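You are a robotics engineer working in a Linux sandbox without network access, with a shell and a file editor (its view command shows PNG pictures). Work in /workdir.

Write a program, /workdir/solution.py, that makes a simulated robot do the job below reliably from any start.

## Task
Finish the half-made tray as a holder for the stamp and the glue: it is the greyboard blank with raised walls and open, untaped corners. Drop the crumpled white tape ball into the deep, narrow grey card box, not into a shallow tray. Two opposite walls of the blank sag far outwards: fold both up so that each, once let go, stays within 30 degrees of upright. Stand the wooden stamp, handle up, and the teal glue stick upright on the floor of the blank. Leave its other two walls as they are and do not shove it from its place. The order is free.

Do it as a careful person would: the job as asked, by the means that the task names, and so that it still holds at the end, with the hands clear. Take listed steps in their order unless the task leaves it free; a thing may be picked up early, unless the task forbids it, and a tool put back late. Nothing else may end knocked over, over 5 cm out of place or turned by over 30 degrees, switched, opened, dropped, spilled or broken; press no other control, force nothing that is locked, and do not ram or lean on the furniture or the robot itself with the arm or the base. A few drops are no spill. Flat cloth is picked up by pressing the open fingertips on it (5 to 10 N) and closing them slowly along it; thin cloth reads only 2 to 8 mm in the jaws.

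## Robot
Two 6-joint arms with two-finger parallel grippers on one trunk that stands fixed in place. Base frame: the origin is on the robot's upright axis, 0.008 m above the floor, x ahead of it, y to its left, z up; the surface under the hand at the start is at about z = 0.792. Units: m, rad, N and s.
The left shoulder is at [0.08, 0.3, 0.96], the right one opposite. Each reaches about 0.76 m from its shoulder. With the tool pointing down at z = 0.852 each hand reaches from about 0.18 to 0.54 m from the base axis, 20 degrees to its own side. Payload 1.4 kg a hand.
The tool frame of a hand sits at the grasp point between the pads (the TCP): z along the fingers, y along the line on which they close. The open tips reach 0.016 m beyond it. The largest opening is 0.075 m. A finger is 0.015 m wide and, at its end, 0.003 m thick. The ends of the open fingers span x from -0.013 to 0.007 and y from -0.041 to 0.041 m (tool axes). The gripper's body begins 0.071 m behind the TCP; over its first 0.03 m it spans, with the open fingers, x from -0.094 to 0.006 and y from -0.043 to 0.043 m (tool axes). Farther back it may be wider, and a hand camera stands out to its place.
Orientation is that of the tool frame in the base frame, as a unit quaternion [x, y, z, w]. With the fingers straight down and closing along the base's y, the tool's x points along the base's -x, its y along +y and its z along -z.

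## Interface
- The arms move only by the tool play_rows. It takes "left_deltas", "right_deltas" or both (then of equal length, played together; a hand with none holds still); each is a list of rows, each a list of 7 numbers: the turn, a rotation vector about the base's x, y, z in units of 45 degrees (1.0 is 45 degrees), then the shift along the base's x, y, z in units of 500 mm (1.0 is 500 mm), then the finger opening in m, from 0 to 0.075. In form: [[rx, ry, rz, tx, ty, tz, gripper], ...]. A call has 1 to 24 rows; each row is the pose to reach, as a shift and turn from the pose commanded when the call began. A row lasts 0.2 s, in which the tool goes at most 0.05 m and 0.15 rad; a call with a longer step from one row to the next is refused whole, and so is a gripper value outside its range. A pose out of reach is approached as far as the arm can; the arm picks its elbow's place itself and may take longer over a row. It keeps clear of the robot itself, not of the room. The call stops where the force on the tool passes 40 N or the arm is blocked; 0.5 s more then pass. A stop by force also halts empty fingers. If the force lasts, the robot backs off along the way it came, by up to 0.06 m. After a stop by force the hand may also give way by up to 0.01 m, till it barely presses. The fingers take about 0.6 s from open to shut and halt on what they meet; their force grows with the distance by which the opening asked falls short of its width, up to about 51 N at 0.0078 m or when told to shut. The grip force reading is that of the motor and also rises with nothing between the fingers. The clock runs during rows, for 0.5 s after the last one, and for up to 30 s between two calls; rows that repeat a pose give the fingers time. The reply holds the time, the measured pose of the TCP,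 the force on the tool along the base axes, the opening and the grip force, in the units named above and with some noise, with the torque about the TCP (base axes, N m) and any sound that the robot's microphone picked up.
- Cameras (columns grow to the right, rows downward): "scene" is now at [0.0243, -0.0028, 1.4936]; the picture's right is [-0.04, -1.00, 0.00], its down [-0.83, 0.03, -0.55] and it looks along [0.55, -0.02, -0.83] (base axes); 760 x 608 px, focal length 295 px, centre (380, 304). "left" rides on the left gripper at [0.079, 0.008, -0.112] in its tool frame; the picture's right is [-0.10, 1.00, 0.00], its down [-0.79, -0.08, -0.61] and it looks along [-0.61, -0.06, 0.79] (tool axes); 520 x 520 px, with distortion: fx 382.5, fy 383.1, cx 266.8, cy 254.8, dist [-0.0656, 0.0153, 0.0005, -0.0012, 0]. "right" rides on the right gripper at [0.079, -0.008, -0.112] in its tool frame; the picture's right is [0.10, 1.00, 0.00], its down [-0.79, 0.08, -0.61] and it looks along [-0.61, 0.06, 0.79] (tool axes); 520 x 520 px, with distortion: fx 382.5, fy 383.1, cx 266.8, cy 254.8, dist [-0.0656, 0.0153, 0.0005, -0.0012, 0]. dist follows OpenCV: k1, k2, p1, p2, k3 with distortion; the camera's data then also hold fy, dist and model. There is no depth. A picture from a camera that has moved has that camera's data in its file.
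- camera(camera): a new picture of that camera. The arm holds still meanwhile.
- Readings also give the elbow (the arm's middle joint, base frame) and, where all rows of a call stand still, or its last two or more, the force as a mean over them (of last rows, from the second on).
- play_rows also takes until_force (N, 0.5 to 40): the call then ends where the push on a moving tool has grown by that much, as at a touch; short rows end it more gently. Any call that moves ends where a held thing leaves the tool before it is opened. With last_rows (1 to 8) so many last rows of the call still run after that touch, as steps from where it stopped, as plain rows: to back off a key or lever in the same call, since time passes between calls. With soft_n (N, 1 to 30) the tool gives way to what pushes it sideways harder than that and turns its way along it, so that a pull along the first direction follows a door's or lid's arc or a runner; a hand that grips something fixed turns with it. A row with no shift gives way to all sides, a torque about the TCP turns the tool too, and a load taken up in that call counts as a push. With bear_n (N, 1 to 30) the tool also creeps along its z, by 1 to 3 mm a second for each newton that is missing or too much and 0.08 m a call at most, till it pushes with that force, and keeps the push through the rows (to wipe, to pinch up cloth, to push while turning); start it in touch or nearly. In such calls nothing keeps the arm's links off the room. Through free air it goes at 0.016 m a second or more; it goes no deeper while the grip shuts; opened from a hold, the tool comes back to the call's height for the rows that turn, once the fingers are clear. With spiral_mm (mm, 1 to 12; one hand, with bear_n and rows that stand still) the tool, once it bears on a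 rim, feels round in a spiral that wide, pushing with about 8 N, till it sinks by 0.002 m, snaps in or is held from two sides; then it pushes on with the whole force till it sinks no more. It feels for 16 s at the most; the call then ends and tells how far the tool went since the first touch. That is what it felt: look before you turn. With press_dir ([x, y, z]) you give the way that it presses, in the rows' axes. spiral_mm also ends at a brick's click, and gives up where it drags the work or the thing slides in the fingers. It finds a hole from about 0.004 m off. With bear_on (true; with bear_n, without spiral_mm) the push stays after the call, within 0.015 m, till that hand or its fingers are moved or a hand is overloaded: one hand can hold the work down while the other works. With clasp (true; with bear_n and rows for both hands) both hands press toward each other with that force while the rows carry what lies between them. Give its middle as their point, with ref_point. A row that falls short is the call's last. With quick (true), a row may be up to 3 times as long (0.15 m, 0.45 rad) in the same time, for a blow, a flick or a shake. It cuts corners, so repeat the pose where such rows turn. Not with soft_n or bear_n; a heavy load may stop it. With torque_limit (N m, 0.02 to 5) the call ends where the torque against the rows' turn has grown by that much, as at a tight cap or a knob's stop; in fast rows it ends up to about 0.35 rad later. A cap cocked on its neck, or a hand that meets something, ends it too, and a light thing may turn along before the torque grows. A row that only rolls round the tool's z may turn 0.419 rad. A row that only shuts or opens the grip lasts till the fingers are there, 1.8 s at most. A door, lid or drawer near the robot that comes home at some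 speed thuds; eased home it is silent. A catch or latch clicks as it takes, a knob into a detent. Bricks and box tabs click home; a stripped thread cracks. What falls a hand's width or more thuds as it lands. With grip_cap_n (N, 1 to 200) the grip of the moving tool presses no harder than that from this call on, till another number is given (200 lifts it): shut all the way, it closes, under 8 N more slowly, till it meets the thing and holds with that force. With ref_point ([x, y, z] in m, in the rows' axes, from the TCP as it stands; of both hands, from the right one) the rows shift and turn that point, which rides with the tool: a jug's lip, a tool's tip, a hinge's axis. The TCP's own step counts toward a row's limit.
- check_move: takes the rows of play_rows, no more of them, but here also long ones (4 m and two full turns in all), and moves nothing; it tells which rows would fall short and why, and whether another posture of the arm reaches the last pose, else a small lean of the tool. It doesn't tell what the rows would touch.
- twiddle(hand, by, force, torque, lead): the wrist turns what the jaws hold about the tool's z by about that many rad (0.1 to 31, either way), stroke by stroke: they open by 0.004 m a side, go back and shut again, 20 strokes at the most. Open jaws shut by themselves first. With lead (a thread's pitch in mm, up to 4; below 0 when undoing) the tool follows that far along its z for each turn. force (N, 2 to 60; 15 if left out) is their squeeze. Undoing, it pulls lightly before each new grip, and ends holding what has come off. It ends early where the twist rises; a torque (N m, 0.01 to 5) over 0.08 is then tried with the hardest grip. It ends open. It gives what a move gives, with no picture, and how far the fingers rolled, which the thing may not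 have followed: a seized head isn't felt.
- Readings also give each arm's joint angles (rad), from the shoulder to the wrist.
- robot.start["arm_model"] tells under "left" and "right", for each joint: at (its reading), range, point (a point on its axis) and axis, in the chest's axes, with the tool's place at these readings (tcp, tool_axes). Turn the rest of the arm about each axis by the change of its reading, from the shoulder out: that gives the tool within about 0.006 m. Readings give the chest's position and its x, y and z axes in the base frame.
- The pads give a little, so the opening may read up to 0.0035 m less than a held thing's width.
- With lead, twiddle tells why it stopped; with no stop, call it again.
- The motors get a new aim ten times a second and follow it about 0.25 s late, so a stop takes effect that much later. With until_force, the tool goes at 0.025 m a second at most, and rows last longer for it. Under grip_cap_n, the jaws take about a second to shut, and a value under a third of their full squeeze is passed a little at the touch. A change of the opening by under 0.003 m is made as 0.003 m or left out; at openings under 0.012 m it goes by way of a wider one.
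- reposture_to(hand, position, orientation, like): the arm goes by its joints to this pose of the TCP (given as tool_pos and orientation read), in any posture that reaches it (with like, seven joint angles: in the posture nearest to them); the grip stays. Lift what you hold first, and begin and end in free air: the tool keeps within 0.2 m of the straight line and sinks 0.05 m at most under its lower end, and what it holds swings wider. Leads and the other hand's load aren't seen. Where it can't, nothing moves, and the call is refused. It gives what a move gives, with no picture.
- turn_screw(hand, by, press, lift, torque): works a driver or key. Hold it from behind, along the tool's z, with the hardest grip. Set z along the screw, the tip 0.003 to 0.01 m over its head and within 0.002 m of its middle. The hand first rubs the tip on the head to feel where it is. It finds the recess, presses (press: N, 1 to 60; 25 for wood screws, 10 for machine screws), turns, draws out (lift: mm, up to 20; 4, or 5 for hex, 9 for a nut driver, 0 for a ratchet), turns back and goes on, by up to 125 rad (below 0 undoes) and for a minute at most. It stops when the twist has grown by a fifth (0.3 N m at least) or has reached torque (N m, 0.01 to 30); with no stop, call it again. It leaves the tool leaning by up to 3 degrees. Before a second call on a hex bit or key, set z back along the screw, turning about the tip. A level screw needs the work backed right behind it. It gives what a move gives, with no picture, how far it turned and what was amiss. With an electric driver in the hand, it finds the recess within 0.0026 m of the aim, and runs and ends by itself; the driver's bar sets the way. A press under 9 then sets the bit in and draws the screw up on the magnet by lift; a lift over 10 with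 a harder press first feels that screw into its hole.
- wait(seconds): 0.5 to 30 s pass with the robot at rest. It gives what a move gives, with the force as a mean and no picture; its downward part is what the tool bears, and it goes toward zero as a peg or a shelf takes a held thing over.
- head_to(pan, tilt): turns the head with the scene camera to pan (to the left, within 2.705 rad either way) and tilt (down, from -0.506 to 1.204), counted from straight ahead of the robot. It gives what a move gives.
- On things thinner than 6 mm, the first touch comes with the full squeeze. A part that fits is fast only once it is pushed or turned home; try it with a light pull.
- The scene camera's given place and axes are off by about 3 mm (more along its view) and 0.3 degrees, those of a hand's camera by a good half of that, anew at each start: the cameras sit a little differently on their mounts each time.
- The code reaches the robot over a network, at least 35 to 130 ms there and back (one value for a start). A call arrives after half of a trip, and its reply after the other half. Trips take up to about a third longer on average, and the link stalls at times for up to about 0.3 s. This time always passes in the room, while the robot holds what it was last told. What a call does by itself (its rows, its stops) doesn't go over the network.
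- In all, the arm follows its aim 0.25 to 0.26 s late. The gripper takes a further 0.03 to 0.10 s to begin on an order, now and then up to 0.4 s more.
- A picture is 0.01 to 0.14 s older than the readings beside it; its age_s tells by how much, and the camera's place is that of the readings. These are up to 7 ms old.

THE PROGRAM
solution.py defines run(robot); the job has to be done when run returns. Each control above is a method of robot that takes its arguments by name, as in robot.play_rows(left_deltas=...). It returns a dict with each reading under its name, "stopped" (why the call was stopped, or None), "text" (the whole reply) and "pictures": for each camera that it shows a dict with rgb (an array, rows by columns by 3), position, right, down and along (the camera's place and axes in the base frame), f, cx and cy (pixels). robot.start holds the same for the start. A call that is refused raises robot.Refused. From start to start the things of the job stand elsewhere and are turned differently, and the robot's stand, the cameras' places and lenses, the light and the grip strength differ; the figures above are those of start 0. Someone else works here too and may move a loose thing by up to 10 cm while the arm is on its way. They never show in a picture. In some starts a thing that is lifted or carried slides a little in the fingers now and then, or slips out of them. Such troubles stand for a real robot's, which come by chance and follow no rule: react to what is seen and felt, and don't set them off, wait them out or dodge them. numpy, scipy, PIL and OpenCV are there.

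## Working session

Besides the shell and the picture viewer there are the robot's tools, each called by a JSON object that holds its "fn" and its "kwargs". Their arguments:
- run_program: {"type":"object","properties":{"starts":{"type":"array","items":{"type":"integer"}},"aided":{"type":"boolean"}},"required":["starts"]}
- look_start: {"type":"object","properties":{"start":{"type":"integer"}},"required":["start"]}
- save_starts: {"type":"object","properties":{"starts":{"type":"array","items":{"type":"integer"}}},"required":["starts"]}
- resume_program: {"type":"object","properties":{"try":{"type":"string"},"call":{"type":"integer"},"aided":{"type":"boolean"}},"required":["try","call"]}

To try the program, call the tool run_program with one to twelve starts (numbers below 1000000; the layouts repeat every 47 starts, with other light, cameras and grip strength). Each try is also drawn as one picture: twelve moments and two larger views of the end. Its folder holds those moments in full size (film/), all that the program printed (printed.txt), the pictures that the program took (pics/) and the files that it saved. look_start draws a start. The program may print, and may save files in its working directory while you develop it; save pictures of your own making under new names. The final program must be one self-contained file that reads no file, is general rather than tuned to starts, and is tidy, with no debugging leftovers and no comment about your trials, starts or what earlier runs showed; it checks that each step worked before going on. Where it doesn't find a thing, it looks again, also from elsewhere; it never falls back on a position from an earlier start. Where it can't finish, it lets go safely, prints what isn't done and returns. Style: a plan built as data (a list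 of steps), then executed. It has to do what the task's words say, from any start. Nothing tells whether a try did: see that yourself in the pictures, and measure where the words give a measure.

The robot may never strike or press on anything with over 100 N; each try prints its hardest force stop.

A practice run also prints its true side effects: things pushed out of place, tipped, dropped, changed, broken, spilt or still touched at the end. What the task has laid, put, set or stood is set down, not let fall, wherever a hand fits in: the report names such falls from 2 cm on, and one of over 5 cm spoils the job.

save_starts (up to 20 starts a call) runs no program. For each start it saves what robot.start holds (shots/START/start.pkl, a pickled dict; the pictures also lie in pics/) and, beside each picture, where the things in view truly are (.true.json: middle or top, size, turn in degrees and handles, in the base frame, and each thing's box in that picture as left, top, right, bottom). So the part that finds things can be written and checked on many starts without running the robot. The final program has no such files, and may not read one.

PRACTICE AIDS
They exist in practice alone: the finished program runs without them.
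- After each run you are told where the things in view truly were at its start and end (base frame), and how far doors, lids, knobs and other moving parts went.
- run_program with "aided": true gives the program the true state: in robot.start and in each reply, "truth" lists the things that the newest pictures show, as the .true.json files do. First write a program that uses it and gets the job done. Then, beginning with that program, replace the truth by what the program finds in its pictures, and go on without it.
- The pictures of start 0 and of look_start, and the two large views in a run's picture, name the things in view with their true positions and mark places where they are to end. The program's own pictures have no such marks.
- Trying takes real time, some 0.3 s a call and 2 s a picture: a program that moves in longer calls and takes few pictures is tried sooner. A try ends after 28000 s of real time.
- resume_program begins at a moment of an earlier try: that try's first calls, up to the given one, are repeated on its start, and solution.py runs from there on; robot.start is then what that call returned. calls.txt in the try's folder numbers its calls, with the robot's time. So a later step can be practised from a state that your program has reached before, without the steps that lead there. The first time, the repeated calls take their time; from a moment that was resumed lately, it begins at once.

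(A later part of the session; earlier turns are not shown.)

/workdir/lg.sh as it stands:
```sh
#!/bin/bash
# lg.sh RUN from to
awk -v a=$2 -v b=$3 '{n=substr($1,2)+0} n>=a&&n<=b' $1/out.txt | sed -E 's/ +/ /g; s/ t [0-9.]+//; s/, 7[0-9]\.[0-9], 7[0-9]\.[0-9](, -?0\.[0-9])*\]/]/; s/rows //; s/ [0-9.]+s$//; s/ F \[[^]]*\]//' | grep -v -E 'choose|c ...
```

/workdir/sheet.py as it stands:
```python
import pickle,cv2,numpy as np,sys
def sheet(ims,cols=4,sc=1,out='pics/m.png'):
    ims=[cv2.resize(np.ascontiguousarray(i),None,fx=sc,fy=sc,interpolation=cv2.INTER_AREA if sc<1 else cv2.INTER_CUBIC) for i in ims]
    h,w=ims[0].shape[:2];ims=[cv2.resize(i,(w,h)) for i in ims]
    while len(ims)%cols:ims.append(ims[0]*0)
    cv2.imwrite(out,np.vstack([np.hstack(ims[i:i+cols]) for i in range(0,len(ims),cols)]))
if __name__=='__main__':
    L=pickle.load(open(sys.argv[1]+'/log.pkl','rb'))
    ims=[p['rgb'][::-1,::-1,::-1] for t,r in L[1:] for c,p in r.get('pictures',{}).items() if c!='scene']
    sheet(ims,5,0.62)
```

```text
truly, at the start (base frame, m): crumpled tape ball middle [0.604, -0.14, 0.819], turned -97.0 degrees; deep card box middle [0.674, 0.114, 0.825], turned 175.0 degrees; blank wall middle [0.594, -0.203, 0.807], turned to 39.2 degrees (shut 0.0, open 90.0); blank wall middle [0.612, -0.079, 0.807], turned to 39.2 degrees (shut 0.0, open 90.0); lot stamp middle [0.649, -0.298, 0.833], turned 37.0 degrees; greyboard blank middle [0.603, -0.141, 0.796], turned -99.0 degrees; glue stick middle [0.622, 0.045, 0.844], turned -54.0 degrees; white card strip middle [0.535, 0.439, 0.796], turned -97.0 degrees; cream card strip middle [0.607, 0.319, 0.797], turned -97.0 degrees; cream card strip middle [0.613, 0.293, 0.796], turned -97.0 degrees; blank wall middle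 [0.549, -0.132, 0.813], turned to 73.1 degrees (shut 0.0, open 90.0); white card strip middle [0.645, 0.386, 0.797], turned -97.0 degrees; grey card tray middle [0.58, 0.508, 0.813], turned 171.0 degrees; cream card strip middle [0.586, 0.512, 0.798], turned 154.0 degrees; cream card strip middle [0.68, 0.334, 0.796], turned -97.0 degrees; blank wall middle [0.657, -0.149, 0.813], turned to 73.1 degrees (shut 0.0, open 90.0)
truly, at the end (base frame, m): crumpled tape ball middle [0.691, 0.123, 0.819], turned -87.0 degrees; deep card box middle [0.674, 0.114, 0.825], turned 175.0 degrees; blank wall middle [0.588, -0.191, 0.813], turned to 77.5 degrees (shut 0.0, open 90.0); blank wall middle [0.607, -0.086, 0.813], turned to 76.4 degrees (shut 0.0, open 90.0); lot stamp middle [0.589, -0.156, 0.834], turned -11.0 degrees; greyboard blank middle [0.597, -0.139, 0.796], turned -100.0 degrees; glue stick middle [0.626, -0.12, 0.845], turned -64.0 degrees; white card strip middle [0.535, 0.439, 0.796], turned -97.0 degrees; grey card tray middle [0.134, -0.657, 0.672], turned 5.0 degrees; grey card tray middle [0.58, 0.508, 0.813], turned 171.0 degrees; cream card strip middle [0.586, 0.512, 0.798], turned 154.0 degrees; grey card tray middle [-0.058, -0.582, 0.661], turned -142.0 degrees; grey card tray middle [0.176, -0.738, 0.646], turned -105.0 degrees; grey card tray middle [0.147, -0.712, 0.626], turned 40.0 degrees; grey card tray middle [0.001, -0.664, 0.651], turned 21.0 degrees; grey card strip middle [0.614, 0.604, 0.811], turned -170.0 degrees
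truly, parts that move: blank wall turns from 0 (shut) to 90 (open) degrees: 39.2 at the start, 37.2 to 39.2 on the way, 37.2 at the end; blank wall turns from 0 (shut) to 90 (open) degrees: 39.2 at the start, 38.8 to 39.2 on the way, 38.8 at the end; blank wall turns from 0 (shut) to 90 (open) degrees: 73.1 at the start, 73.1 to 73.2 on the way, 73.2 at the end; blank wall turns from 0 (shut) to 90 (open) degrees: 73.1 at the start, 73.1 to 73.2 on the way, 73.2 at the end; blank wall turns from 0 (shut) to 90 (open) degrees: 0 at the start, 0 to 0 on the way, 0 at the end; blank wall turns from 0 (shut) to 90 (open) degrees: -0.1 at the start, -0.1 to -0.1 on the way, -0.1 at the end; tape roll turns from 0 (shut) to 360 (open) degrees: -0 at the start, -0 to -0 on the way, -0 at the end; blank wall turns from 0 (shut) to 90 (open) degrees: 0 at the start, 0 to 0 on the way, 0 at the end
Done: the tape ball is in the deep box
Done: the blank's right wall stays up
Done: the blank's left wall stays up
Done: the stamp stands in the blank
Done: the glue stick stands in the blank

start 200005: the program ran to its end; ended at 212 s after 119 calls; force stops 0; side effects: none; picture: runs/028_start200005/film.png
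truly, at the start (base frame, m): crumpled tape ball middle [0.555, -0.084, 0.817], turned -90.0 degrees; deep card box middle [0.586, 0.169, 0.824], turned -126.0 degrees; blank wall middle [0.551, -0.147, 0.805], turned to 39.2 degrees (shut 0.0, open 90.0); blank wall middle [0.556, -0.021, 0.805], turned to 39.2 degrees (shut 0.0, open 90.0); lot stamp middle [0.695, -0.191, 0.831], turned -146.0 degrees; greyboard blank middle [0.554, -0.084, 0.794], turned -92.0 degrees; glue stick middle [0.472, 0.03, 0.842], turned -179.0 degrees; cream card strip middle [0.516, 0.348, 0.794], turned -90.0 degrees; cream card strip middle [0.507, 0.373, 0.795], turned -90.0 degrees; white card strip middle [0.423, 0.485, 0.794], turned -90.0 degrees; white card strip middle [0.538, 0.444, 0.795], turned -90.0 degrees; cream card strip middle [0.578, 0.396, 0.794], turned -90.0 degrees; blank wall middle [0.499, -0.082, 0.811], turned to 73.1 degrees (shut 0.0, open 90.0); grey card tray middle [0.46, 0.559, 0.812], turned 178.0 degrees; cream card strip middle [0.466, 0.563, 0.796], turned 161.0 degrees; tape roll middle [0.609, -0.498, 0.866], turned to -0.0 degrees (shut 0.0, open 360.0)
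truly, at the end (base frame, m): crumpled tape ball middle [0.583, 0.17, 0.817], turned -74.0 degrees; deep card box middle [0.586, 0.169, 0.824], turned -126.0 degrees; blank wall middle [0.551, -0.136, 0.812], turned to 75.8 degrees (shut 0.0, open 90.0); blank wall middle [0.558, -0.028, 0.812], turned to 76.2 degrees (shut 0.0, open 90.0); lot stamp middle [0.548, -0.106, 0.833], turned 176.0 degrees; greyboard blank middle [0.555, -0.082, 0.794], turned -93.0 degrees; glue stick middle [0.58, -0.056, 0.844], turned 179.0 degrees; white card strip middle [0.423, 0.485, 0.794], turned -90.0 degrees; grey card tray middle [0.144, -0.649, 0.67], turned 12.0 degrees; grey card tray middle [0.46, 0.559, 0.812], turned 178.0 degrees; cream card strip middle [0.466, 0.563, 0.796], turned 161.0 degrees; grey card strip middle [0.484, 0.658, 0.81], turned -164.0 degrees; white card strip middle [0.485, 0.666, 0.813], turned -171.0 degrees; white card strip middle [0.484, 0.659, 0.804], turned -177.0 degrees; white card strip middle [0.485, 0.668, 0.811], turned -176.0 degrees; white card strip middle [0.484, 0.657, 0.8], turned -178.0 degrees
truly, parts that move: blank wall turns from 0 (shut) to 90 (open) degrees: 39.2 at the start, 35.7 to 39.2 on the way, 35.7 at the end; blank wall turns from 0 (shut) to 90 (open) degrees: 39.2 at the start, 38.7 to 39.2 on the way, 38.7 at the end; blank wall turns from 0 (shut) to 90 (open) degrees: 73.1 at the start, 73.1 to 73.2 on the way, 73.2 at the end; tape roll turns from 0 (shut) to 360 (open) degrees: -0 at the start, -0 to -0 on the way, -0 at the end; blank wall turns from 0 (shut) to 90 (open) degrees: 73.1 at the start, 73.1 to 73.2 on the way, 73.2 at the end; blank wall turns from 0 (shut) to 90 (open) degrees: 0 at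 the start, 0 to 0 on the way, 0 at the end; blank wall turns from 0 (shut) to 90 (open) degrees: 0 at the start, 0 to 0 on the way, 0 at the end; blank wall turns from 0 (shut) to 90 (open) degrees: -0.1 at the start, -0.1 to -0.1 on the way, -0.1 at the end
Done: the tape ball is in the deep box
Done: the blank's right wall stays up
Done: the blank's left wall stays up
Done: the stamp stands in the blank
Done: the glue stick stands in the blank

start 200006: the program ran to its end; ended at 209 s after 119 calls; force stops 0; side effects: none; picture: runs/028_start200006/film.png
truly, at the start (base frame, m): crumpled tape ball middle [0.59, -0.112, 0.832], turned -95.0 degrees; deep card box middle [0.604, 0.028, 0.839], turned 7.0 degrees; blank wall middle [0.581, -0.174, 0.82], turned to 39.2 degrees (shut 0.0, open 90.0); blank wall middle [0.597, -0.05, 0.82], turned to 39.2 degrees (shut 0.0, open 90.0); lot stamp middle [0.738, -0.15, 0.846], turned -140.0 degrees; greyboard blank middle [0.589, -0.112, 0.809], turned -97.0 degrees; glue stick middle [0.499, 0.069, 0.857], turned -62.0 degrees; cream card strip middle [0.584, 0.347, 0.81], turned -95.0 degrees; cream card strip middle [0.591, 0.322, 0.809], turned -95.0 degrees; white card strip middle [0.51, 0.467, 0.809], turned -95.0 degrees; blank wall middle [0.535, -0.105, 0.826], turned to 73.1 degrees (shut 0.0, open 90.0); cream card strip middle [0.657, 0.364, 0.809], turned -95.0 degrees; grey card tray middle [0.554, 0.536, 0.827], turned 173.0 degrees; cream card strip middle [0.559, 0.541, 0.811], turned 156.0 degrees; tape roll middle [0.607, -0.529, 0.881], turned to -0.0 degrees (shut 0.0, open 360.0); blank wall middle [0.643, -0.119, 0.826], turned to 73.1 degrees (shut 0.0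, open 90.0)
truly, at the end (base frame, m): crumpled tape ball middle [0.614, 0.036, 0.832], turned -84.0 degrees; deep card box middle [0.605, 0.03, 0.839], turned 6.0 degrees; blank wall middle [0.581, -0.164, 0.827], turned to 76.0 degrees (shut 0.0, open 90.0); blank wall middle [0.597, -0.058, 0.826], turned to 75.9 degrees (shut 0.0, open 90.0); lot stamp middle [0.579, -0.136, 0.848], turned 171.0 degrees; greyboard blank middle [0.589, -0.111, 0.809], turned -99.0 degrees; glue stick middle [0.619, -0.094, 0.859], turned -85.0 degrees; grey card tray middle [0.131, -0.638, 0.685], turned 7.0 degrees; white card strip middle [0.51, 0.467, 0.809], turned -95.0 degrees; grey card tray middle [-0.003, -0.647, 0.664], turned 22.0 degrees; grey card tray middle [0.174, -0.718, 0.659], turned -104.0 degrees; grey card tray middle [0.144, -0.692, 0.639], turned 41.0 degrees; grey card tray middle [0.554, 0.536, 0.827], turned 173.0 degrees; grey card tray middle [0.045, -0.745, 0.673], turned -165.0 degrees; cream card strip middle [0.559, 0.541, 0.811], turned 156.0 degrees; grey card tray middle [0.16, -0.794, 0.694], turned -144.0 degrees
truly, parts that move: blank wall turns from 0 (shut) to 90 (open) degrees: 39.2 at the start, 37.8 to 39.2 on the way, 37.8 at the end; blank wall turns from 0 (shut) to 90 (open) degrees: 39.2 at the start, 37.8 to 39.2 on the way, 37.8 at the end; blank wall turns from 0 (shut) to 90 (open) degrees: 73.1 at the start, 73.1 to 73.6 on the way, 73.6 at the end; tape roll turns from 0 (shut) to 360 (open) degrees: -0 at the start, -0 to -0 on the way, -0 at the end; blank wall turns from 0 (shut) to 90 (open) degrees: 73.1 at the start, 73.1 to 73.2 on the way, 73.2 at the end; blank wall turns from 0 (shut) to 90 (open) degrees: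 0 at the start, 0 to 0 on the way, 0 at the end; blank wall turns from 0 (shut) to 90 (open) degrees: -0.1 at the start, -0.1 to -0.1 on the way, -0.1 at the end; blank wall turns from 0 (shut) to 90 (open) degrees: 0 at the start, 0 to 0 on the way, 0 at the end
Done: the tape ball is in the deep box
Done: the blank's right wall stays up
Done: the blank's left wall stays up
Done: the stamp stands in the blank
Done: the glue stick stands in the blank

start 200007: the program ran to its end; ended at 204 s after 120 calls; force stops 0; side effects: none; picture: runs/028_start200007/film.png
truly, at the start (base frame, m): crumpled tape ball middle [0.587, -0.067, 0.817], turned -88.0 degrees; deep card box middle [0.607, 0.108, 0.823], turned -81.0 degrees; blank wall middle [0.587, -0.13, 0.805], turned to 39.2 degrees (shut 0.0, open 90.0); blank wall middle [0.586, -0.004, 0.805], turned to 39.2 degrees (shut 0.0, open 90.0); lot stamp middle [0.723, -0.122, 0.83], turned -35.0 degrees; greyboard blank middle [0.587, -0.067, 0.794], turned -90.0 degrees; glue stick middle [0.534, 0.229, 0.841], turned -6.0 degrees; cream card strip middle [0.53, 0.363, 0.793], turned -88.0 degrees; cream card strip middle [0.52, 0.388, 0.795], turned -88.0 degrees; white card strip middle [0.431, 0.496, 0.793], turned -88.0 degrees; white card strip middle [0.548, 0.46, 0.794], turned -88.0 degrees; blank wall middle [0.532, -0.067, 0.81], turned to 73.1 degrees (shut 0.0, open 90.0); grey card tray middle [0.465, 0.571, 0.811], turned -180.0 degrees; cream card strip middle [0.47, 0.576, 0.795], turned 163.0 degrees; tape roll middle [0.66, -0.478, 0.865], turned to -0.0 degrees (shut 0.0, open 360.0); blank wall middle [0.641, -0.067, 0.81], turned to 73.1 degrees (shut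 0.0, open 90.0)
truly, at the end (base frame, m): crumpled tape ball middle [0.61, 0.111, 0.817], turned -69.0 degrees; deep card box middle [0.607, 0.108, 0.823], turned -81.0 degrees; blank wall middle [0.589, -0.12, 0.811], turned to 75.5 degrees (shut 0.0, open 90.0); blank wall middle [0.588, -0.012, 0.811], turned to 76.3 degrees (shut 0.0, open 90.0); lot stamp middle [0.584, -0.093, 0.832], turned 0.0 degrees; greyboard blank middle [0.589, -0.066, 0.794], turned -90.0 degrees; glue stick middle [0.568, -0.045, 0.843], turned -43.0 degrees; white card strip middle [0.431, 0.496, 0.793], turned -88.0 degrees; grey card tray middle [0.465, 0.571, 0.811], turned -180.0 degrees; grey card tray middle [0.202, -0.649, 0.669], turned 14.0 degrees; cream card strip middle [0.47, 0.576, 0.795], turned 163.0 degrees; grey card strip middle [0.484, 0.671, 0.809], turned -162.0 degrees; white card strip middle [0.485, 0.679, 0.812], turned -168.0 degrees; white card strip middle [0.484, 0.672, 0.803], turned -175.0 degrees; white card strip middle [0.485, 0.681, 0.81], turned -174.0 degrees; white card strip middle [0.484, 0.67, 0.799], turned -175.0 degrees
truly, parts that move: blank wall turns from 0 (shut) to 90 (open) degrees: 39.2 at the start, 39 to 75.6 on the way, 75.6 at the end; blank wall turns from 0 (shut) to 90 (open) degrees: 39.2 at the start, 39 to 39.2 on the way, 39 at the end; blank wall turns from 0 (shut) to 90 (open) degrees: 73.1 at the start, 73.1 to 73.6 on the way, 73.6 at the end; tape roll turns from 0 (shut) to 360 (open) degrees: -0 at the start, -0 to -0 on the way, -0 at the end; blank wall turns from 0 (shut) to 90 (open) degrees: 73.1 at the start, 73.1 to 73.6 on the way, 73.6 at the end; blank wall turns from 0 (shut) to 90 (open) degrees: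 0 at the start, 0 to 0 on the way, 0 at the end; blank wall turns from 0 (shut) to 90 (open) degrees: 0 at the start, 0 to 0 on the way, 0 at the end; blank wall turns from 0 (shut) to 90 (open) degrees: -0.1 at the start, -0.1 to -0.1 on the way, -0.1 at the end
Done: the tape ball is in the deep box
Done: the blank's right wall stays up
Done: the blank's left wall stays up
Done: the stamp stands in the blank
Done: the glue stick stands in the blank

start 200008: the program ran to its end; ended at 219 s after 126 calls; force stops 0; side effects: none; picture: runs/028_start200008/film.png
truly, at the start (base frame, m): crumpled tape ball middle [0.621, -0.135, 0.818], turned -94.0 degrees; deep card box middle [0.674, 0.051, 0.825], turned -101.0 degrees; blank wall middle [0.613, -0.197, 0.806], turned to 39.2 degrees (shut 0.0, open 90.0); blank wall middle [0.627, -0.072, 0.806], turned to 39.2 degrees (shut 0.0, open 90.0); lot stamp middle [0.668, -0.255, 0.832], turned 65.0 degrees; greyboard blank middle [0.62, -0.135, 0.795], turned -96.0 degrees; glue stick middle [0.545, -0.028, 0.843], turned -154.0 degrees; white card strip middle [0.531, 0.442, 0.795], turned -94.0 degrees; cream card strip middle [0.607, 0.324, 0.796], turned -94.0 degrees; cream card strip middle [0.614, 0.299, 0.795], turned -94.0 degrees; blank wall middle [0.566, -0.129, 0.812], turned to 73.1 degrees (shut 0.0, open 90.0); white card strip middle [0.643, 0.393, 0.796], turned -94.0 degrees; grey card tray middle [0.574, 0.513, 0.813], turned 174.0 degrees; cream card strip middle [0.579, 0.517, 0.797], turned 157.0 degrees; cream card strip middle [0.679, 0.342, 0.795], turned -94.0 degrees; blank wall middle [0.675, -0.141, 0.812], turned to 73.1 degrees (shut 0.0, open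 90.0)
truly, at the end (base frame, m): crumpled tape ball middle [0.684, 0.049, 0.818], turned -122.0 degrees; deep card box middle [0.672, 0.047, 0.825], turned -103.0 degrees; blank wall middle [0.61, -0.187, 0.812], turned to 74.8 degrees (shut 0.0, open 90.0); blank wall middle [0.625, -0.081, 0.813], turned to 77.8 degrees (shut 0.0, open 90.0); lot stamp middle [0.611, -0.153, 0.834], turned 3.0 degrees; greyboard blank middle [0.618, -0.134, 0.795], turned -98.0 degrees; glue stick middle [0.645, -0.114, 0.845], turned -166.0 degrees; grey card tray middle [0.171, -0.668, 0.671], turned 8.0 degrees; grey card tray middle [0.038, -0.681, 0.65], turned 23.0 degrees; grey card tray middle [0.216, -0.748, 0.645], turned -103.0 degrees; grey card tray middle [0.185, -0.723, 0.625], turned 42.0 degrees; grey card tray middle [0.097, -0.66, 0.609], turned -58.0 degrees; grey card tray middle [0.087, -0.777, 0.659], turned -164.0 degrees; white card strip middle [0.531, 0.442, 0.795], turned -94.0 degrees; grey card tray middle [0.203, -0.824, 0.68], turned -143.0 degrees; grey card tray middle [0.124, -0.644, 0.558], turned -117.0 degrees
truly, parts that move: blank wall turns from 0 (shut) to 90 (open) degrees: 39.2 at the start, 39.1 to 75 on the way, 75 at the end; blank wall turns from 0 (shut) to 90 (open) degrees: 39.2 at the start, 39 to 39.2 on the way, 39 at the end; blank wall turns from 0 (shut) to 90 (open) degrees: 73.1 at the start, 73.1 to 73.2 on the way, 73.2 at the end; blank wall turns from 0 (shut) to 90 (open) degrees: 73.1 at the start, 73.1 to 73.2 on the way, 73.2 at the end; tape roll turns from 0 (shut) to 360 (open) degrees: -0 at the start, -0 to -0 on the way, -0 at the end; blank wall turns from 0 (shut) to 90 (open) degrees: 0 at the start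, 0 to 0 on the way, 0 at the end; blank wall turns from 0 (shut) to 90 (open) degrees: -0.1 at the start, -0.1 to -0.1 on the way, -0.1 at the end; blank wall turns from 0 (shut) to 90 (open) degrees: 0 at the start, 0 to 0 on the way, 0 at the end
Done: the tape ball is in the deep box
Done: the blank's right wall stays up
Done: the blank's left wall stays up
Done: the stamp stands in the blank
Done: the glue stick stands in the blank

start 200009: the program ran to its end; ended at 195 s after 116 calls; force stops 0; side effects: none; picture: runs/028_start200009/film.png
truly, at the start (base frame, m): crumpled tape ball middle [0.554, -0.057, 0.819], turned -92.0 degrees; deep card box middle [0.613, 0.149, 0.826], turned 88.0 degrees; blank wall middle [0.549, -0.119, 0.807], turned to 39.2 degrees (shut 0.0, open 90.0); blank wall middle [0.557, 0.006, 0.807], turned to 39.2 degrees (shut 0.0, open 90.0); lot stamp middle [0.654, -0.133, 0.833], turned 170.0 degrees; greyboard blank middle [0.553, -0.057, 0.796], turned -94.0 degrees; glue stick middle [0.501, 0.234, 0.844], turned 84.0 degrees; cream card strip middle [0.525, 0.376, 0.796], turned -92.0 degrees; cream card strip middle [0.516, 0.401, 0.797], turned -92.0 degrees; white card strip middle [0.434, 0.515, 0.796], turned -92.0 degrees; white card strip middle [0.549, 0.472, 0.797], turned -92.0 degrees; tape roll middle [0.599, -0.472, 0.868], turned to -0.0 degrees (shut 0.0, open 360.0); blank wall middle [0.498, -0.053, 0.813], turned to 73.1 degrees (shut 0.0, open 90.0); tape dispenser middle [0.598, -0.504, 0.843], turned -92.0 degrees; grey card tray middle [0.473, 0.588, 0.814], turned 176.0 degrees; blank wall middle [0.607, -0.06, 0.813], turned to 73.1 degrees (shut 0.0, open 90.0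)
truly, at the end (base frame, m): crumpled tape ball middle [0.617, 0.148, 0.819], turned -55.0 degrees; deep card box middle [0.613, 0.149, 0.826], turned 88.0 degrees; blank wall middle [0.548, -0.11, 0.814], turned to 75.2 degrees (shut 0.0, open 90.0); blank wall middle [0.556, -0.002, 0.814], turned to 75.6 degrees (shut 0.0, open 90.0); lot stamp middle [0.543, -0.084, 0.835], turned 177.0 degrees; greyboard blank middle [0.552, -0.056, 0.796], turned -94.0 degrees; glue stick middle [0.534, -0.034, 0.846], turned 50.0 degrees; white card strip middle [0.434, 0.515, 0.796], turned -92.0 degrees; grey card tray middle [0.473, 0.588, 0.814], turned 176.0 degrees; cream card strip middle [0.479, 0.592, 0.798], turned 159.0 degrees; grey card tray middle [0.131, -0.612, 0.672], turned 10.0 degrees; cream card strip middle [0.516, 0.401, 0.797], turned -92.0 degrees; tape roll middle [0.599, -0.472, 0.868], turned to -0.0 degrees (shut 0.0, open 360.0); tape strip end middle [0.597, -0.553, 0.879], turned -92.0 degrees; grey card strip middle [0.499, 0.686, 0.812], turned -165.0 degrees; tape strip middle [0.596, -0.583, 0.879], turned -92.0 degrees
truly, parts that move: blank wall turns from 0 (shut) to 90 (open) degrees: 39.2 at the start, 37.8 to 39.2 on the way, 37.8 at the end; blank wall turns from 0 (shut) to 90 (open) degrees: 39.2 at the start, 37.8 to 39.2 on the way, 37.9 at the end; tape roll turns from 0 (shut) to 360 (open) degrees: -0 at the start, -0 to -0 on the way, -0 at the end; blank wall turns from 0 (shut) to 90 (open) degrees: 73.1 at the start, 73.1 to 73.2 on the way, 73.2 at the end; blank wall turns from 0 (shut) to 90 (open) degrees: 73.1 at the start, 73.1 to 73.2 on the way, 73.2 at the end; blank wall turns from 0 (shut) to 90 (open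) degrees: 0 at the start, 0 to 0 on the way, 0 at the end; blank wall turns from 0 (shut) to 90 (open) degrees: 0 at the start, 0 to 0 on the way, 0 at the end; blank wall turns from 0 (shut) to 90 (open) degrees: -0.1 at the start, -0.1 to -0.1 on the way, -0.1 at the end
Done: the tape ball is in the deep box
Done: the blank's right wall stays up
Done: the blank's left wall stays up
Done: the stamp stands in the blank
Done: the glue stick stands in the blank

start 200010: the program ran to its end; ended at 156 s after 86 calls; force stops 0; side effects: none; picture: runs/028_start200010/film.png
truly, at the start (base frame, m): crumpled tape ball middle [0.601, -0.131, 0.832], turned -93.0 degrees; deep card box middle [0.602, 0.03, 0.838], turned 145.0 degrees; blank wall middle [0.595, -0.194, 0.82], turned to 39.2 degrees (shut 0.0, open 90.0); blank wall middle [0.606, -0.069, 0.82], turned to 39.2 degrees (shut 0.0, open 90.0); lot stamp middle [0.742, -0.169, 0.846], turned 106.0 degrees; greyboard blank middle [0.6, -0.131, 0.809], turned -95.0 degrees; glue stick middle [0.494, 0.036, 0.857], turned 85.0 degrees; white card strip middle [0.497, 0.443, 0.809], turned -93.0 degrees; cream card strip middle [0.576, 0.327, 0.81], turned -93.0 degrees; cream card strip middle [0.584, 0.302, 0.809], turned -93.0 degrees; blank wall middle [0.546, -0.126, 0.826], turned to 73.1 degrees (shut 0.0, open 90.0); grey card tray middle [0.539, 0.515, 0.827], turned 175.0 degrees; cream card strip middle [0.648, 0.347, 0.809], turned -93.0 degrees; cream card strip middle [0.544, 0.519, 0.811], turned 158.0 degrees; blank wall middle [0.655, -0.136, 0.826], turned to 73.1 degrees (shut 0.0, open 90.0); tape roll middle [0.635, -0.547, 0.881], turned to -0.0 degrees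 (shut 0.0, open 360.0)
truly, at the end (base frame, m): crumpled tape ball middle [0.607, 0.038, 0.832], turned -74.0 degrees; deep card box middle [0.602, 0.03, 0.838], turned 145.0 degrees; blank wall middle [0.595, -0.182, 0.826], turned to 76.4 degrees (shut 0.0, open 90.0); blank wall middle [0.606, -0.075, 0.826], turned to 76.2 degrees (shut 0.0, open 90.0); lot stamp middle [0.587, -0.15, 0.847], turned 162.0 degrees; greyboard blank middle [0.601, -0.128, 0.809], turned -96.0 degrees; glue stick middle [0.494, 0.036, 0.857], turned 85.0 degrees; blank wall middle [0.546, -0.123, 0.826], turned to 73.6 degrees (shut 0.0, open 90.0); blank wall middle [0.655, -0.133, 0.826], turned to 73.8 degrees (shut 0.0, open 90.0); black tape spool middle [0.776, -0.052, 0.829], turned -73.0 degrees; blank wall middle [0.779, 0.001, 0.809], turned to 0.0 degrees (shut 0.0, open 90.0); spoilt blank middle [0.842, -0.036, 0.809], turned -31.0 degrees; white card strip middle [0.497, 0.443, 0.809], turned -93.0 degrees; blank wall middle [0.905, -0.073, 0.809], turned to -0.1 degrees (shut 0.0, open 90.0); grey card tray middle [0.539, 0.515, 0.827], turned 175.0 degrees; cream card strip middle [0.544, 0.519, 0.811], turned 158.0 degrees
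truly, parts that move: blank wall turns from 0 (shut) to 90 (open) degrees: 39.2 at the start, 39 to 39.2 on the way, 39 at the end; blank wall turns from 0 (shut) to 90 (open) degrees: 39.2 at the start, 39 to 39.2 on the way, 39 at the end; blank wall turns from 0 (shut) to 90 (open) degrees: 73.1 at the start, 73.1 to 73.2 on the way, 73.2 at the end; blank wall turns from 0 (shut) to 90 (open) degrees: 73.1 at the start, 73.1 to 73.2 on the way, 73.2 at the end; tape roll turns from 0 (shut) to 360 (open) degrees: -0 at the start, -0 to -0 on the way, -0 at the end; blank wall turns from 0 (shut) to 90 (open) degrees: 0 at the start, 0 to 0 on the way, 0 at the end; blank wall turns from 0 (shut) to 90 (open) degrees: -0.1 at the start, -0.1 to -0.1 on the way, -0.1 at the end; blank wall turns from 0 (shut) to 90 (open) degrees: 0 at the start, 0 to 0 on the way, 0 at the end
Trouble: the blank is not where it was.
Trouble: a pose is out of the right arm's reach.
Trouble: a pose is out of the right arm's reach.
Trouble: a pose is out of the right arm's reach.
Trouble: the right hand cannot get clear.
Done: the tape ball is in the deep box
Done: the blank's right wall stays up
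Done: the blank's left wall stays up
Done: the stamp stands in the blank
NOT done: the glue stick stands in the blank

start 200011: the program ran to its end; ended at 202 s after 113 calls; force stops 0; side effects: none; picture: runs/028_start200011/film.png
truly, at the start (base frame, m): crumpled tape ball middle [0.557, 0.003, 0.815], turned -87.0 degrees; deep card box middle [0.652, 0.213, 0.822], turned -87.0 degrees; blank wall middle [0.557, -0.06, 0.803], turned to 39.2 degrees (shut 0.0, open 90.0); blank wall middle [0.555, 0.066, 0.803], turned to 39.2 degrees (shut 0.0, open 90.0); lot stamp middle [0.555, -0.126, 0.829], turned 60.0 degrees; greyboard blank middle [0.556, 0.003, 0.792], turned -89.0 degrees; glue stick middle [0.518, 0.207, 0.84], turned 167.0 degrees; cream card strip middle [0.492, 0.432, 0.792], turned -87.0 degrees; cream card strip middle [0.481, 0.456, 0.793], turned -87.0 degrees; cream card strip middle [0.551, 0.483, 0.792], turned -87.0 degrees; tape roll middle [0.637, -0.407, 0.864], turned to -0.0 degrees (shut 0.0, open 360.0); white card strip middle [0.508, 0.529, 0.793], turned -87.0 degrees; tape dispenser middle [0.638, -0.439, 0.839], turned -87.0 degrees; tape strip end middle [0.641, -0.488, 0.875], turned -87.0 degrees; blank wall middle [0.501, 0.002, 0.809], turned to 73.1 degrees (shut 0.0, open 90.0); grey card tray middle [0.72, 0.352, 0.812], turned -114.0 degrees
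truly, at the end (base frame, m): crumpled tape ball middle [0.648, 0.217, 0.815], turned -81.0 degrees; deep card box middle [0.651, 0.213, 0.822], turned -87.0 degrees; blank wall middle [0.561, -0.049, 0.81], turned to 76.0 degrees (shut 0.0, open 90.0); blank wall middle [0.559, 0.058, 0.81], turned to 77.0 degrees (shut 0.0, open 90.0); lot stamp middle [0.556, -0.022, 0.831], turned 1.0 degrees; greyboard blank middle [0.56, 0.004, 0.792], turned -89.0 degrees; glue stick middle [0.541, 0.028, 0.842], turned 128.0 degrees; white card strip middle [0.39, 0.563, 0.792], turned -87.0 degrees; grey card tray middle [0.423, 0.638, 0.81], turned -179.0 degrees; grey card tray middle [0.182, -0.586, 0.668], turned 15.0 degrees; cream card strip middle [0.428, 0.643, 0.794], turned 164.0 degrees; cream card strip middle [0.481, 0.456, 0.793], turned -87.0 degrees; grey card tray middle [0.237, -0.659, 0.642], turned -95.0 degrees; grey card tray middle [0.204, -0.638, 0.623], turned 49.0 degrees; cream card strip middle [0.492, 0.432, 0.792], turned -87.0 degrees; white card strip middle [0.508, 0.529, 0.793], turned -87.0 degrees
truly, parts that move: blank wall turns from 0 (shut) to 90 (open) degrees: 39.2 at the start, 39 to 39.2 on the way, 39 at the end; blank wall turns from 0 (shut) to 90 (open) degrees: 39.2 at the start, 38.7 to 90.3 on the way, 90.3 at the end; tape roll turns from 0 (shut) to 360 (open) degrees: -0 at the start, -0 to -0 on the way, -0 at the end; blank wall turns from 0 (shut) to 90 (open) degrees: 73.1 at the start, 73.1 to 73.3 on the way, 73.3 at the end; blank wall turns from 0 (shut) to 90 (open) degrees: 73.1 at the start, 73.1 to 73.3 on the way, 73.3 at the end; blank wall turns from 0 (shut) to 90 (open) degrees: 0 at the start, 0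 to 0 on the way, 0 at the end; blank wall turns from 0 (shut) to 90 (open) degrees: 0 at the start, 0 to 0 on the way, 0 at the end; blank wall turns from 0 (shut) to 90 (open) degrees: -0.1 at the start, -0.1 to -0.1 on the way, -0.1 at the end
Done: the tape ball is in the deep box
Done: the blank's right wall stays up
Done: the blank's left wall stays up
Done: the stamp stands in the blank
Done: the glue stick stands in the blank

start 200012: the program ran to its end; ended at 215 s after 119 calls; force stops 0; side effects: none; picture: runs/028_start200012/film.png
truly, at the start (base frame, m): crumpled tape ball middle [0.609, -0.105, 0.816], turned -94.0 degrees; deep card box middle [0.652, 0.169, 0.822], turned 147.0 degrees; blank wall middle [0.601, -0.168, 0.804], turned to 39.2 degrees (shut 0.0, open 90.0); blank wall middle [0.615, -0.043, 0.804], turned to 39.2 degrees (shut 0.0, open 90.0); lot stamp middle [0.685, -0.134, 0.829], turned -113.0 degrees; greyboard blank middle [0.608, -0.105, 0.793], turned -96.0 degrees; glue stick middle [0.608, 0.075, 0.84], turned -42.0 degrees; cream card strip middle [0.591, 0.354, 0.794], turned -94.0 degrees; cream card strip middle [0.598, 0.328, 0.792], turned -94.0 degrees; white card strip middle [0.514, 0.471, 0.792], turned -94.0 degrees; blank wall middle [0.554, -0.099, 0.809], turned to 73.1 degrees (shut 0.0, open 90.0); cream card strip middle [0.663, 0.372, 0.792], turned -94.0 degrees; grey card tray middle [0.556, 0.542, 0.81], turned 174.0 degrees; cream card strip middle [0.562, 0.546, 0.794], turned 157.0 degrees; tape roll middle [0.636, -0.522, 0.864], turned to -0.0 degrees (shut 0.0, open 360.0); blank wall middle [0.662, -0.111, 0.809], turned to 73.1 degrees (shut 0.0, open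 90.0)
truly, at the end (base frame, m): crumpled tape ball middle [0.674, 0.172, 0.816], turned -101.0 degrees; deep card box middle [0.653, 0.173, 0.822], turned 146.0 degrees; blank wall middle [0.6, -0.155, 0.81], turned to 75.4 degrees (shut 0.0, open 90.0); blank wall middle [0.614, -0.049, 0.81], turned to 77.0 degrees (shut 0.0, open 90.0); lot stamp middle [0.6, -0.124, 0.831], turned 175.0 degrees; greyboard blank middle [0.607, -0.102, 0.793], turned -98.0 degrees; glue stick middle [0.591, -0.076, 0.842], turned -48.0 degrees; white card strip middle [0.514, 0.471, 0.792], turned -94.0 degrees; grey card tray middle [0.163, -0.642, 0.668], turned 8.0 degrees; grey card tray middle [0.556, 0.542, 0.81], turned 174.0 degrees; cream card strip middle [0.562, 0.546, 0.794], turned 157.0 degrees; grey card tray middle [0.208, -0.722, 0.642], turned -103.0 degrees; grey card tray middle [0.178, -0.696, 0.623], turned 42.0 degrees; tape roll middle [0.636, -0.522, 0.864], turned to -0.0 degrees (shut 0.0, open 360.0); tape strip end middle [0.631, -0.603, 0.875], turned -94.0 degrees; grey card tray middle [-0.032, -0.576, 0.658], turned -139.0 degrees
truly, parts that move: blank wall turns from 0 (shut) to 90 (open) degrees: 39.2 at the start, 39 to 75.5 on the way, 75.5 at the end; blank wall turns from 0 (shut) to 90 (open) degrees: 39.2 at the start, 38.9 to 39.2 on the way, 38.9 at the end; blank wall turns from 0 (shut) to 90 (open) degrees: 73.1 at the start, 73.1 to 73.2 on the way, 73.2 at the end; tape roll turns from 0 (shut) to 360 (open) degrees: -0 at the start, -0 to -0 on the way, -0 at the end; blank wall turns from 0 (shut) to 90 (open) degrees: 73.1 at the start, 73.1 to 73.2 on the way, 73.2 at the end; blank wall turns from 0 (shut) to 90 (open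) degrees: 0 at the start, 0 to 0 on the way, 0 at the end; blank wall turns from 0 (shut) to 90 (open) degrees: 0 at the start, 0 to 0 on the way, 0 at the end; blank wall turns from 0 (shut) to 90 (open) degrees: -0.1 at the start, -0.1 to -0.1 on the way, -0.1 at the end
Done: the tape ball is in the deep box
Done: the blank's right wall stays up
Done: the blank's left wall stays up
Done: the stamp stands in the blank
Done: the glue stick stands in the blank
```

```bash
cd /workdir && cat sv.txt; grep -E "find glue" runs/028_start200003/out.txt | cut -c1-130 | head -14; ./lg.sh runs/028_start200003 72 99 150 | grep -v "arm \[" | head -60
```

```text
200003  glue 0.28 unseen;
200009  glue 0.42 at [0.5  0.23] lean 0.0 err 4;
[5]   find glue x192 0.28 at [589.7 141.4 848.5] moved [-113.3  327.2    0. ] lean 0   0.7s
[30]   find glue x192 0.28 at [593.8 147.4 853.7] moved [-111.4  331.1    0. ] lean 0   0.7s
[51]   find glue x192 0.28 at [593.9 147.5 853.7] moved [-111.3  331.2    0. ] lean 0   0.7s
[72]   find glue x192 0.28 at [583.9 145.2 853.7] moved [-121.3  328.9    0. ] lean 0   0.6s
[94]   find glue x192 0.28 at [593.9 147.4 853.7] moved [-111.3  331.1    0. ] lean 0   0.4s
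[98]   find glue x192 0.27 at [582.8 144.9 853.7] moved [-122.3  328.6    0. ] lean 0   0.5s
[99]   find glue x192 0.28 at [593.9 147.4 853.7] moved [-111.3  331.1    0. ] lean 0   0.5s
[100]   find glue x192 0.28 at [593.9 147.4 853.7] moved [-111.3  331.1    0. ] lean 0   0.5s
[101]   find glue x192 0.28 at [594.  147.4 853.7] moved [-111.2  331.1    0. ] lean 0   0.5s
[102]   find glue x192 0.28 at [593.9 147.4 853.7] moved [-111.3  331.2    0. ] lean 0   0.5s
[103]   find glue x192 0.29 at [593.8 147.4 853.7] moved [-111.3  331.2    0. ] lean 0   0.5s
[104]   find glue x192 0.28 at [593.9 147.4 853.7] moved [-111.3  331.2    0. ] lean 0   0.5s
[105]   find glue x192 0.28 at [594.  147.4 853.7] moved [-111.2  331.2    0. ] lean 0   0.5s
[72] find blank x1 0.69 at [ 603.2 -106.1 821.9] moved [-0.9 0.9 0. ] lean 0 [71.8 75. 72.3 77.2]
[72] find box x1 0.60 at [681.1 94.2 835.2] moved [-0.1 0. 0. ] lean 0
[72] find stamp x1 0.70 at [ 748.1 -160.2 842.7] moved [-0.3 1.4 0. ] lean 0
[72] find glue x192 0.28 at [583.9 145.2 853.7] moved [-121.3 328.9 0. ] lean 0
[72] find ball x1 0.65 at [694.8 105.3 827.2] moved [0. 0.1 0. ] lean 0
[72] pick stamp 
[73] right 15 [ 614.7 -208.7 1001.8] open 0.075 0.0 
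[73] look right stamp
[74] find stamp x1 0.63 at [ 757.5 -166.2 842.7] moved [ 9.3 -5.9 0. ] lean 0
[75] right 5 [ 706.1 -184. 895.3] open 0.068 0.2 
[75] look right stamp
[76] find stamp x1 0.72 at [ 754.4 -159. 842.7] moved [-3.1 7.1 0. ] lean 0
[77] right 4 [ 756.8 -157.9 878.4] open 0.068 0.0 
[78] right 2 [ 756.6 -157.7 877.6] open 0.0264 23.4 
[79] right 4 [ 755.8 -159.3 917.1] open 0.0264 23.4 
[80] right 15 [ 528.5 -118.1 944.8] open 0.0264 22.9 
[80] look right blank
[81] find stamp x1 0.66 at [ 514.6 -121.8 916.2] moved [-0.1 -0.2 3. ] lean 28
[81] find box x1 0.62 at [685.4 99. 835.2] moved [4.3 4.8 0. ] lean 0
[81] find blank x1 0.73 at [ 603. -104.4 821.9] moved [-0.2 1.7 0. ] lean 0 [71.8 75. 72.3 77.2]
[81] set_down right blank
[82] right 10 [ 605.6 -100.8 917.1] open 0.0264 23.3 
[82] look right blank
[83] find stamp x1 0.71 at [ 599.2 -104.8 887.6] moved [-1.6 -0.6 1. ] lean 3
[83] find blank x1 0.34 at [ 608.1 -105.9 821.9] moved [ 5.1 -1.6 0. ] lean 0 [71.8 75. 72.3 77.2]
[84] right 2 [ 606.3 -101.2 894.6] open 0.0264 23.0 
[84] look right blank
[85] find stamp x1 0.67 at [ 599.6 -104.1 863.6] moved [-0.1 0.5 -1.5] lean 1
[85] find blank x1 0.48 at [ 601. -104.2 821.9] moved [-2. 0.1 0. ] lean 0 [71.8 75. 72.3 77.2]
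[86] right 2 [ 604.9 -102.6 891.8] open 0.0264 23.7 
[87] right 5 [ 607. -102.7 877.4] open 0.0264 23.2 
[87] look right
[88] find stamp x1 0.13 at [ 596.9 -107. 844.4] moved [-3.7 -1.5 2.3] lean 3
[88] find blank x1 0.68 at [ 601.7 -105.9 821.9] moved [ 0.7 -1.6 0. ] lean 0 [71.8 75. 72.3 77.2]
[89] right 2 [ 606.9 -102.4 876. ] open 0.0464 0.0 
[90] right 4 [ 554. -117. 900.4] open 0.0464 0.1 
[91] right 6 [ 529.8 -118.7 950.4] open 0.0744 0.0 
[91] look right blank stamp
[92] find box x1 0.64 at [683.9 98.4 835.2] moved [-1.5 -0.6 0. ] lean 0
[92] find blank x1 0.68 at [ 605.2 -104. 821.9] moved [3.5 1.9 0. ] lean 0 [71.8 74.5 72.8 77. ]
[92] find blank x8 0.68 at [ 605.2 -103.9 821.9] moved [3.5 2. 0. ] lean 0 [71.8 74.1 72.8 77. ]
[92] find stamp x1 0.70 at [ 597.8 -106.8 844. ] moved [-3.9 -0.9 0. ] lean 0
[92] clear right
[93] right 16 [ 187.7 -522.1 997.1] open 0.0744 0.1 
[93] survey
[94] find blank x1 0.69 at [ 604.7 -105.4 821.9] moved [-0.5 -1.4 0. ] lean 0 [71.8 74.5 72.8 77. ]
[94] find box x1 0.60 at [681.1 94.2 835.2] moved [-2.8 -4.3 0. ] lean 0
[94] find stamp x1 0.69 at [ 598.7 -108.4 844. ] moved [ 0.9 -1.6 0. ] lean 0
[94] find glue x192 0.28 at [593.9 147.4 853.7] moved [-111.3 331.1 0. ] lean 0
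[94] find ball x1 0.65 at [694.9 105.3 827.2] moved [0. 0. 0.] lean 0
[95] left 23 [479.8 -61.1 987.2] open 0.075 0.0 
[95] measure left
[96] find blank x3 0.71 at [ 608.4 -105.9 821.9] moved [ 3.6 -0.5 0. ] lean 0 [71.8 74.5 72.8 77. ]
[96] find blank x3 0.72 at [ 608.4 -105.8 821.9] moved [ 3.7 -0.4 0. ] lean 0 [71.8 74.5 72.8 77. ]
[96] find blank x3 0.71 at [ 608.2 -106. 821.9] moved [ 3.5 -0.6 0. ] lean 0 [71.8 74.5 72.8 77. ]
[96] find blank x3 0.71 at [ 610.2 -106.6 821.9] moved [ 5.5 -1.1 0. ] lean 0 [71.8 74.5 72.8 77. ]
[96] clear left
[97] left 23 [117. 550.1 992.9] open 0.075 0.1 
[97] survey
[98] find blank x1 0.69 at [ 604.7 -105.4 821.9] moved [-5.5 1.2 0. ] lean 0 [71.8 74.5 72.8 77. ]
```

```bash
cd /workdir && ./lg.sh runs/028_start200010 60 99 150 | tail -62
```

```text
[67] right 4 [ 528.4 -128.8 932. ] open 0.0751 0.1 []
[67] look right blank
[68] find stamp x1 0.75 at [ 748.8 -166.8 845.7] moved [-1.8 -2.5 0. ] lean 0
[68] find blank x1 0.54 at [ 608.1 -129.8 824.9] moved [-0.8 -2. 0. ] lean 0 [72.2 36.7 72.8 75.8]
[68] find blank x8 0.75 at [ 608.2 -129.8 824.9] moved [-0.7 -2.1 0. ] lean 0 [72.2 75.1 72.8 75.8]
[68] arm [5.1 1.6 7.3] [-2. -3.6 2. ] table 808.2
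[68] clear right
[69] right 16 [ 174.7 -531. 994.1] open 0.0751 0.1 []
[69] survey
[70] find blank x1 0.69 at [ 608.1 -127.9 824.9] moved [-0.1 1.9 0. ] lean 0 [72.2 75.1 72.8 75.8]
[70] find box x1 0.55 at [607.9 29.6 838.2] moved [0.2 0.1 0. ] lean 0
[70] find stamp x1 0.65 at [ 747.1 -166.9 845.7] moved [-1.7 -0.1 0. ] lean 0
[70] find glue x1 0.49 at [502.3 34.9 856.7] moved [-0. 0.1 0. ] lean 0
[70] find glue x1080 0.49 at [502.3 34.9 856.7] moved [351.6 351.7 0. ] lean 0
[70] find ball x1 0.58 at [614.1 36.5 830.2] moved [-0.1 -0.2 0. ] lean 0
[70] pick stamp 
[71] right 16 [ 605.5 -216.3 989.4] open 0.0751 0.2 
[71] look right stamp
[72] find stamp x1 0.74 at [ 747.1 -160. 845.7] moved [0. 6.9 0. ] lean 0
[72] arm [ 5.1 1.4 10.2] [-1.3 -4.1 1.4] table 808.2
[73] right 5 [ 693.2 -184.4 880. ] open 0.068 0.0 
[73] look right stamp
[74] find stamp x1 0.75 at [ 756.4 -163.2 845.7] moved [ 9.2 -3.2 0. ] lean 0
[74] arm [ 4.9 1.5 15.3] [-1. -4.3 0.8] table 808.2
[75] right 4 [ 752.6 -165.6 854.4] open 0.068 0.0 
[76] right 2 [ 752.7 -165.5 854.7] open 0.0259 22.8 
[77] right 5 [ 749.9 -167.5 890.6] open 0.0259 22.9 
[78] right 19 [ 518. -181.2 922.2] open 0.0259 22.6 
[78] look right blank
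[79] find stamp x1 0.79 at [ 515.4 -194. 929.7] moved [-2.7 -2.2 12.8] lean 30
[79] find glue x1 0.13 at [489.3 38.1 856.7] moved [-13. 3.2 0. ] lean 0
[79] find blank x1 0.40 at [ 600.6 -117.6 824.9] moved [-7.5 10.3 0. ] lean 0 [72.2 75.1 72.8 75.8]
[79] find blank x365 0.60 at [ 595.8 -124.8 824.9] moved [104.2 42. 0. ] lean 0 [72.2 75.1 72.8 75.8]
[79] arm [ 4.9 1.5 15.3] [-1. -4.3 0.8] table 808.2
[79] set_down right blank
[80] right 12 [ 591.2 -136.3 893.2] open 0.0259 23.1 
[80] look right blank
[81] find stamp x1 0.74 at [ 593. -143.7 894.2] moved [0.2 0.9 0.3] lean 0
[81] find box x1 0.03 at [620.6 35.6 838.2] moved [12.7 6. 0. ] lean 0
[81] find glue x1 0.16 at [494.9 38.7 856.7] moved [-7.3 3.8 0. ] lean 0
[81] find blank x1 0.36 at [ 601. -124.3 824.9] moved [5.2 0.4 0. ] lean 0 [72.2 75.1 72.8 75.8]
[81] arm [ 4.9 1.5 15.3] [-1. -4.3 0.8] table 808.2
[82] right 2 [ 590.8 -134.2 868.9] open 0.0259 22.9 
[82] look right blank
[83] find stamp x1 0.60 at [ 592.1 -144.5 869.7] moved [-0.5 -2.8 -0.2] lean 1
[83] find box x1 0.13 at [606.4 51.4 838.2] moved [-1.6 21.8 0. ] lean 0
[83] find glue x1 0.11 at [500.2 20.7 856.7] moved [ -2.1 -14.3 0. ] lean 0
[83] find blank x1 0.09 at [ 607.2 -135.1 824.9] moved [ 11.4 -10.3 0. ] lean 0 [72.2 75.1 72.8 75.8]
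[83] TROUBLE the blank is not where it was
[83] clear right
[83] set_down right 
[83] TROUBLE a pose is out of the right arm's reach
[83] clear right
[83] set_down right 
[83] TROUBLE a pose is out of the right arm's reach
[83] clear right
[83] set_down right 
[83] TROUBLE a pose is out of the right arm's reach
[84] right 4 [ 591.1 -134.6 869. ] open 0.0259 22.4 stopped in row 2 (right hand): the force on the tool changed by as much as was asked; the commande
[85] right 2 [ 591. -134.4 869. ] open 0.0459 0.0 
[86] right 5 [ 585.5 -188.4 897.1] open 0.0459 0.0 
[86] cpu 43.61476418
```

```bash
cd /workdir && python3 show.py runs/028_start200010 74 79 81 83; python3 - <<'E'
from PIL import Image
im=Image.open('/workdir/runs/028_start200003/pics/006_scene.png').crop((220,180,420,330)).resize((800,600),Image.BICUBIC);im.save('/workdir/pics/z.png')
E
```

```text
(no output)
```

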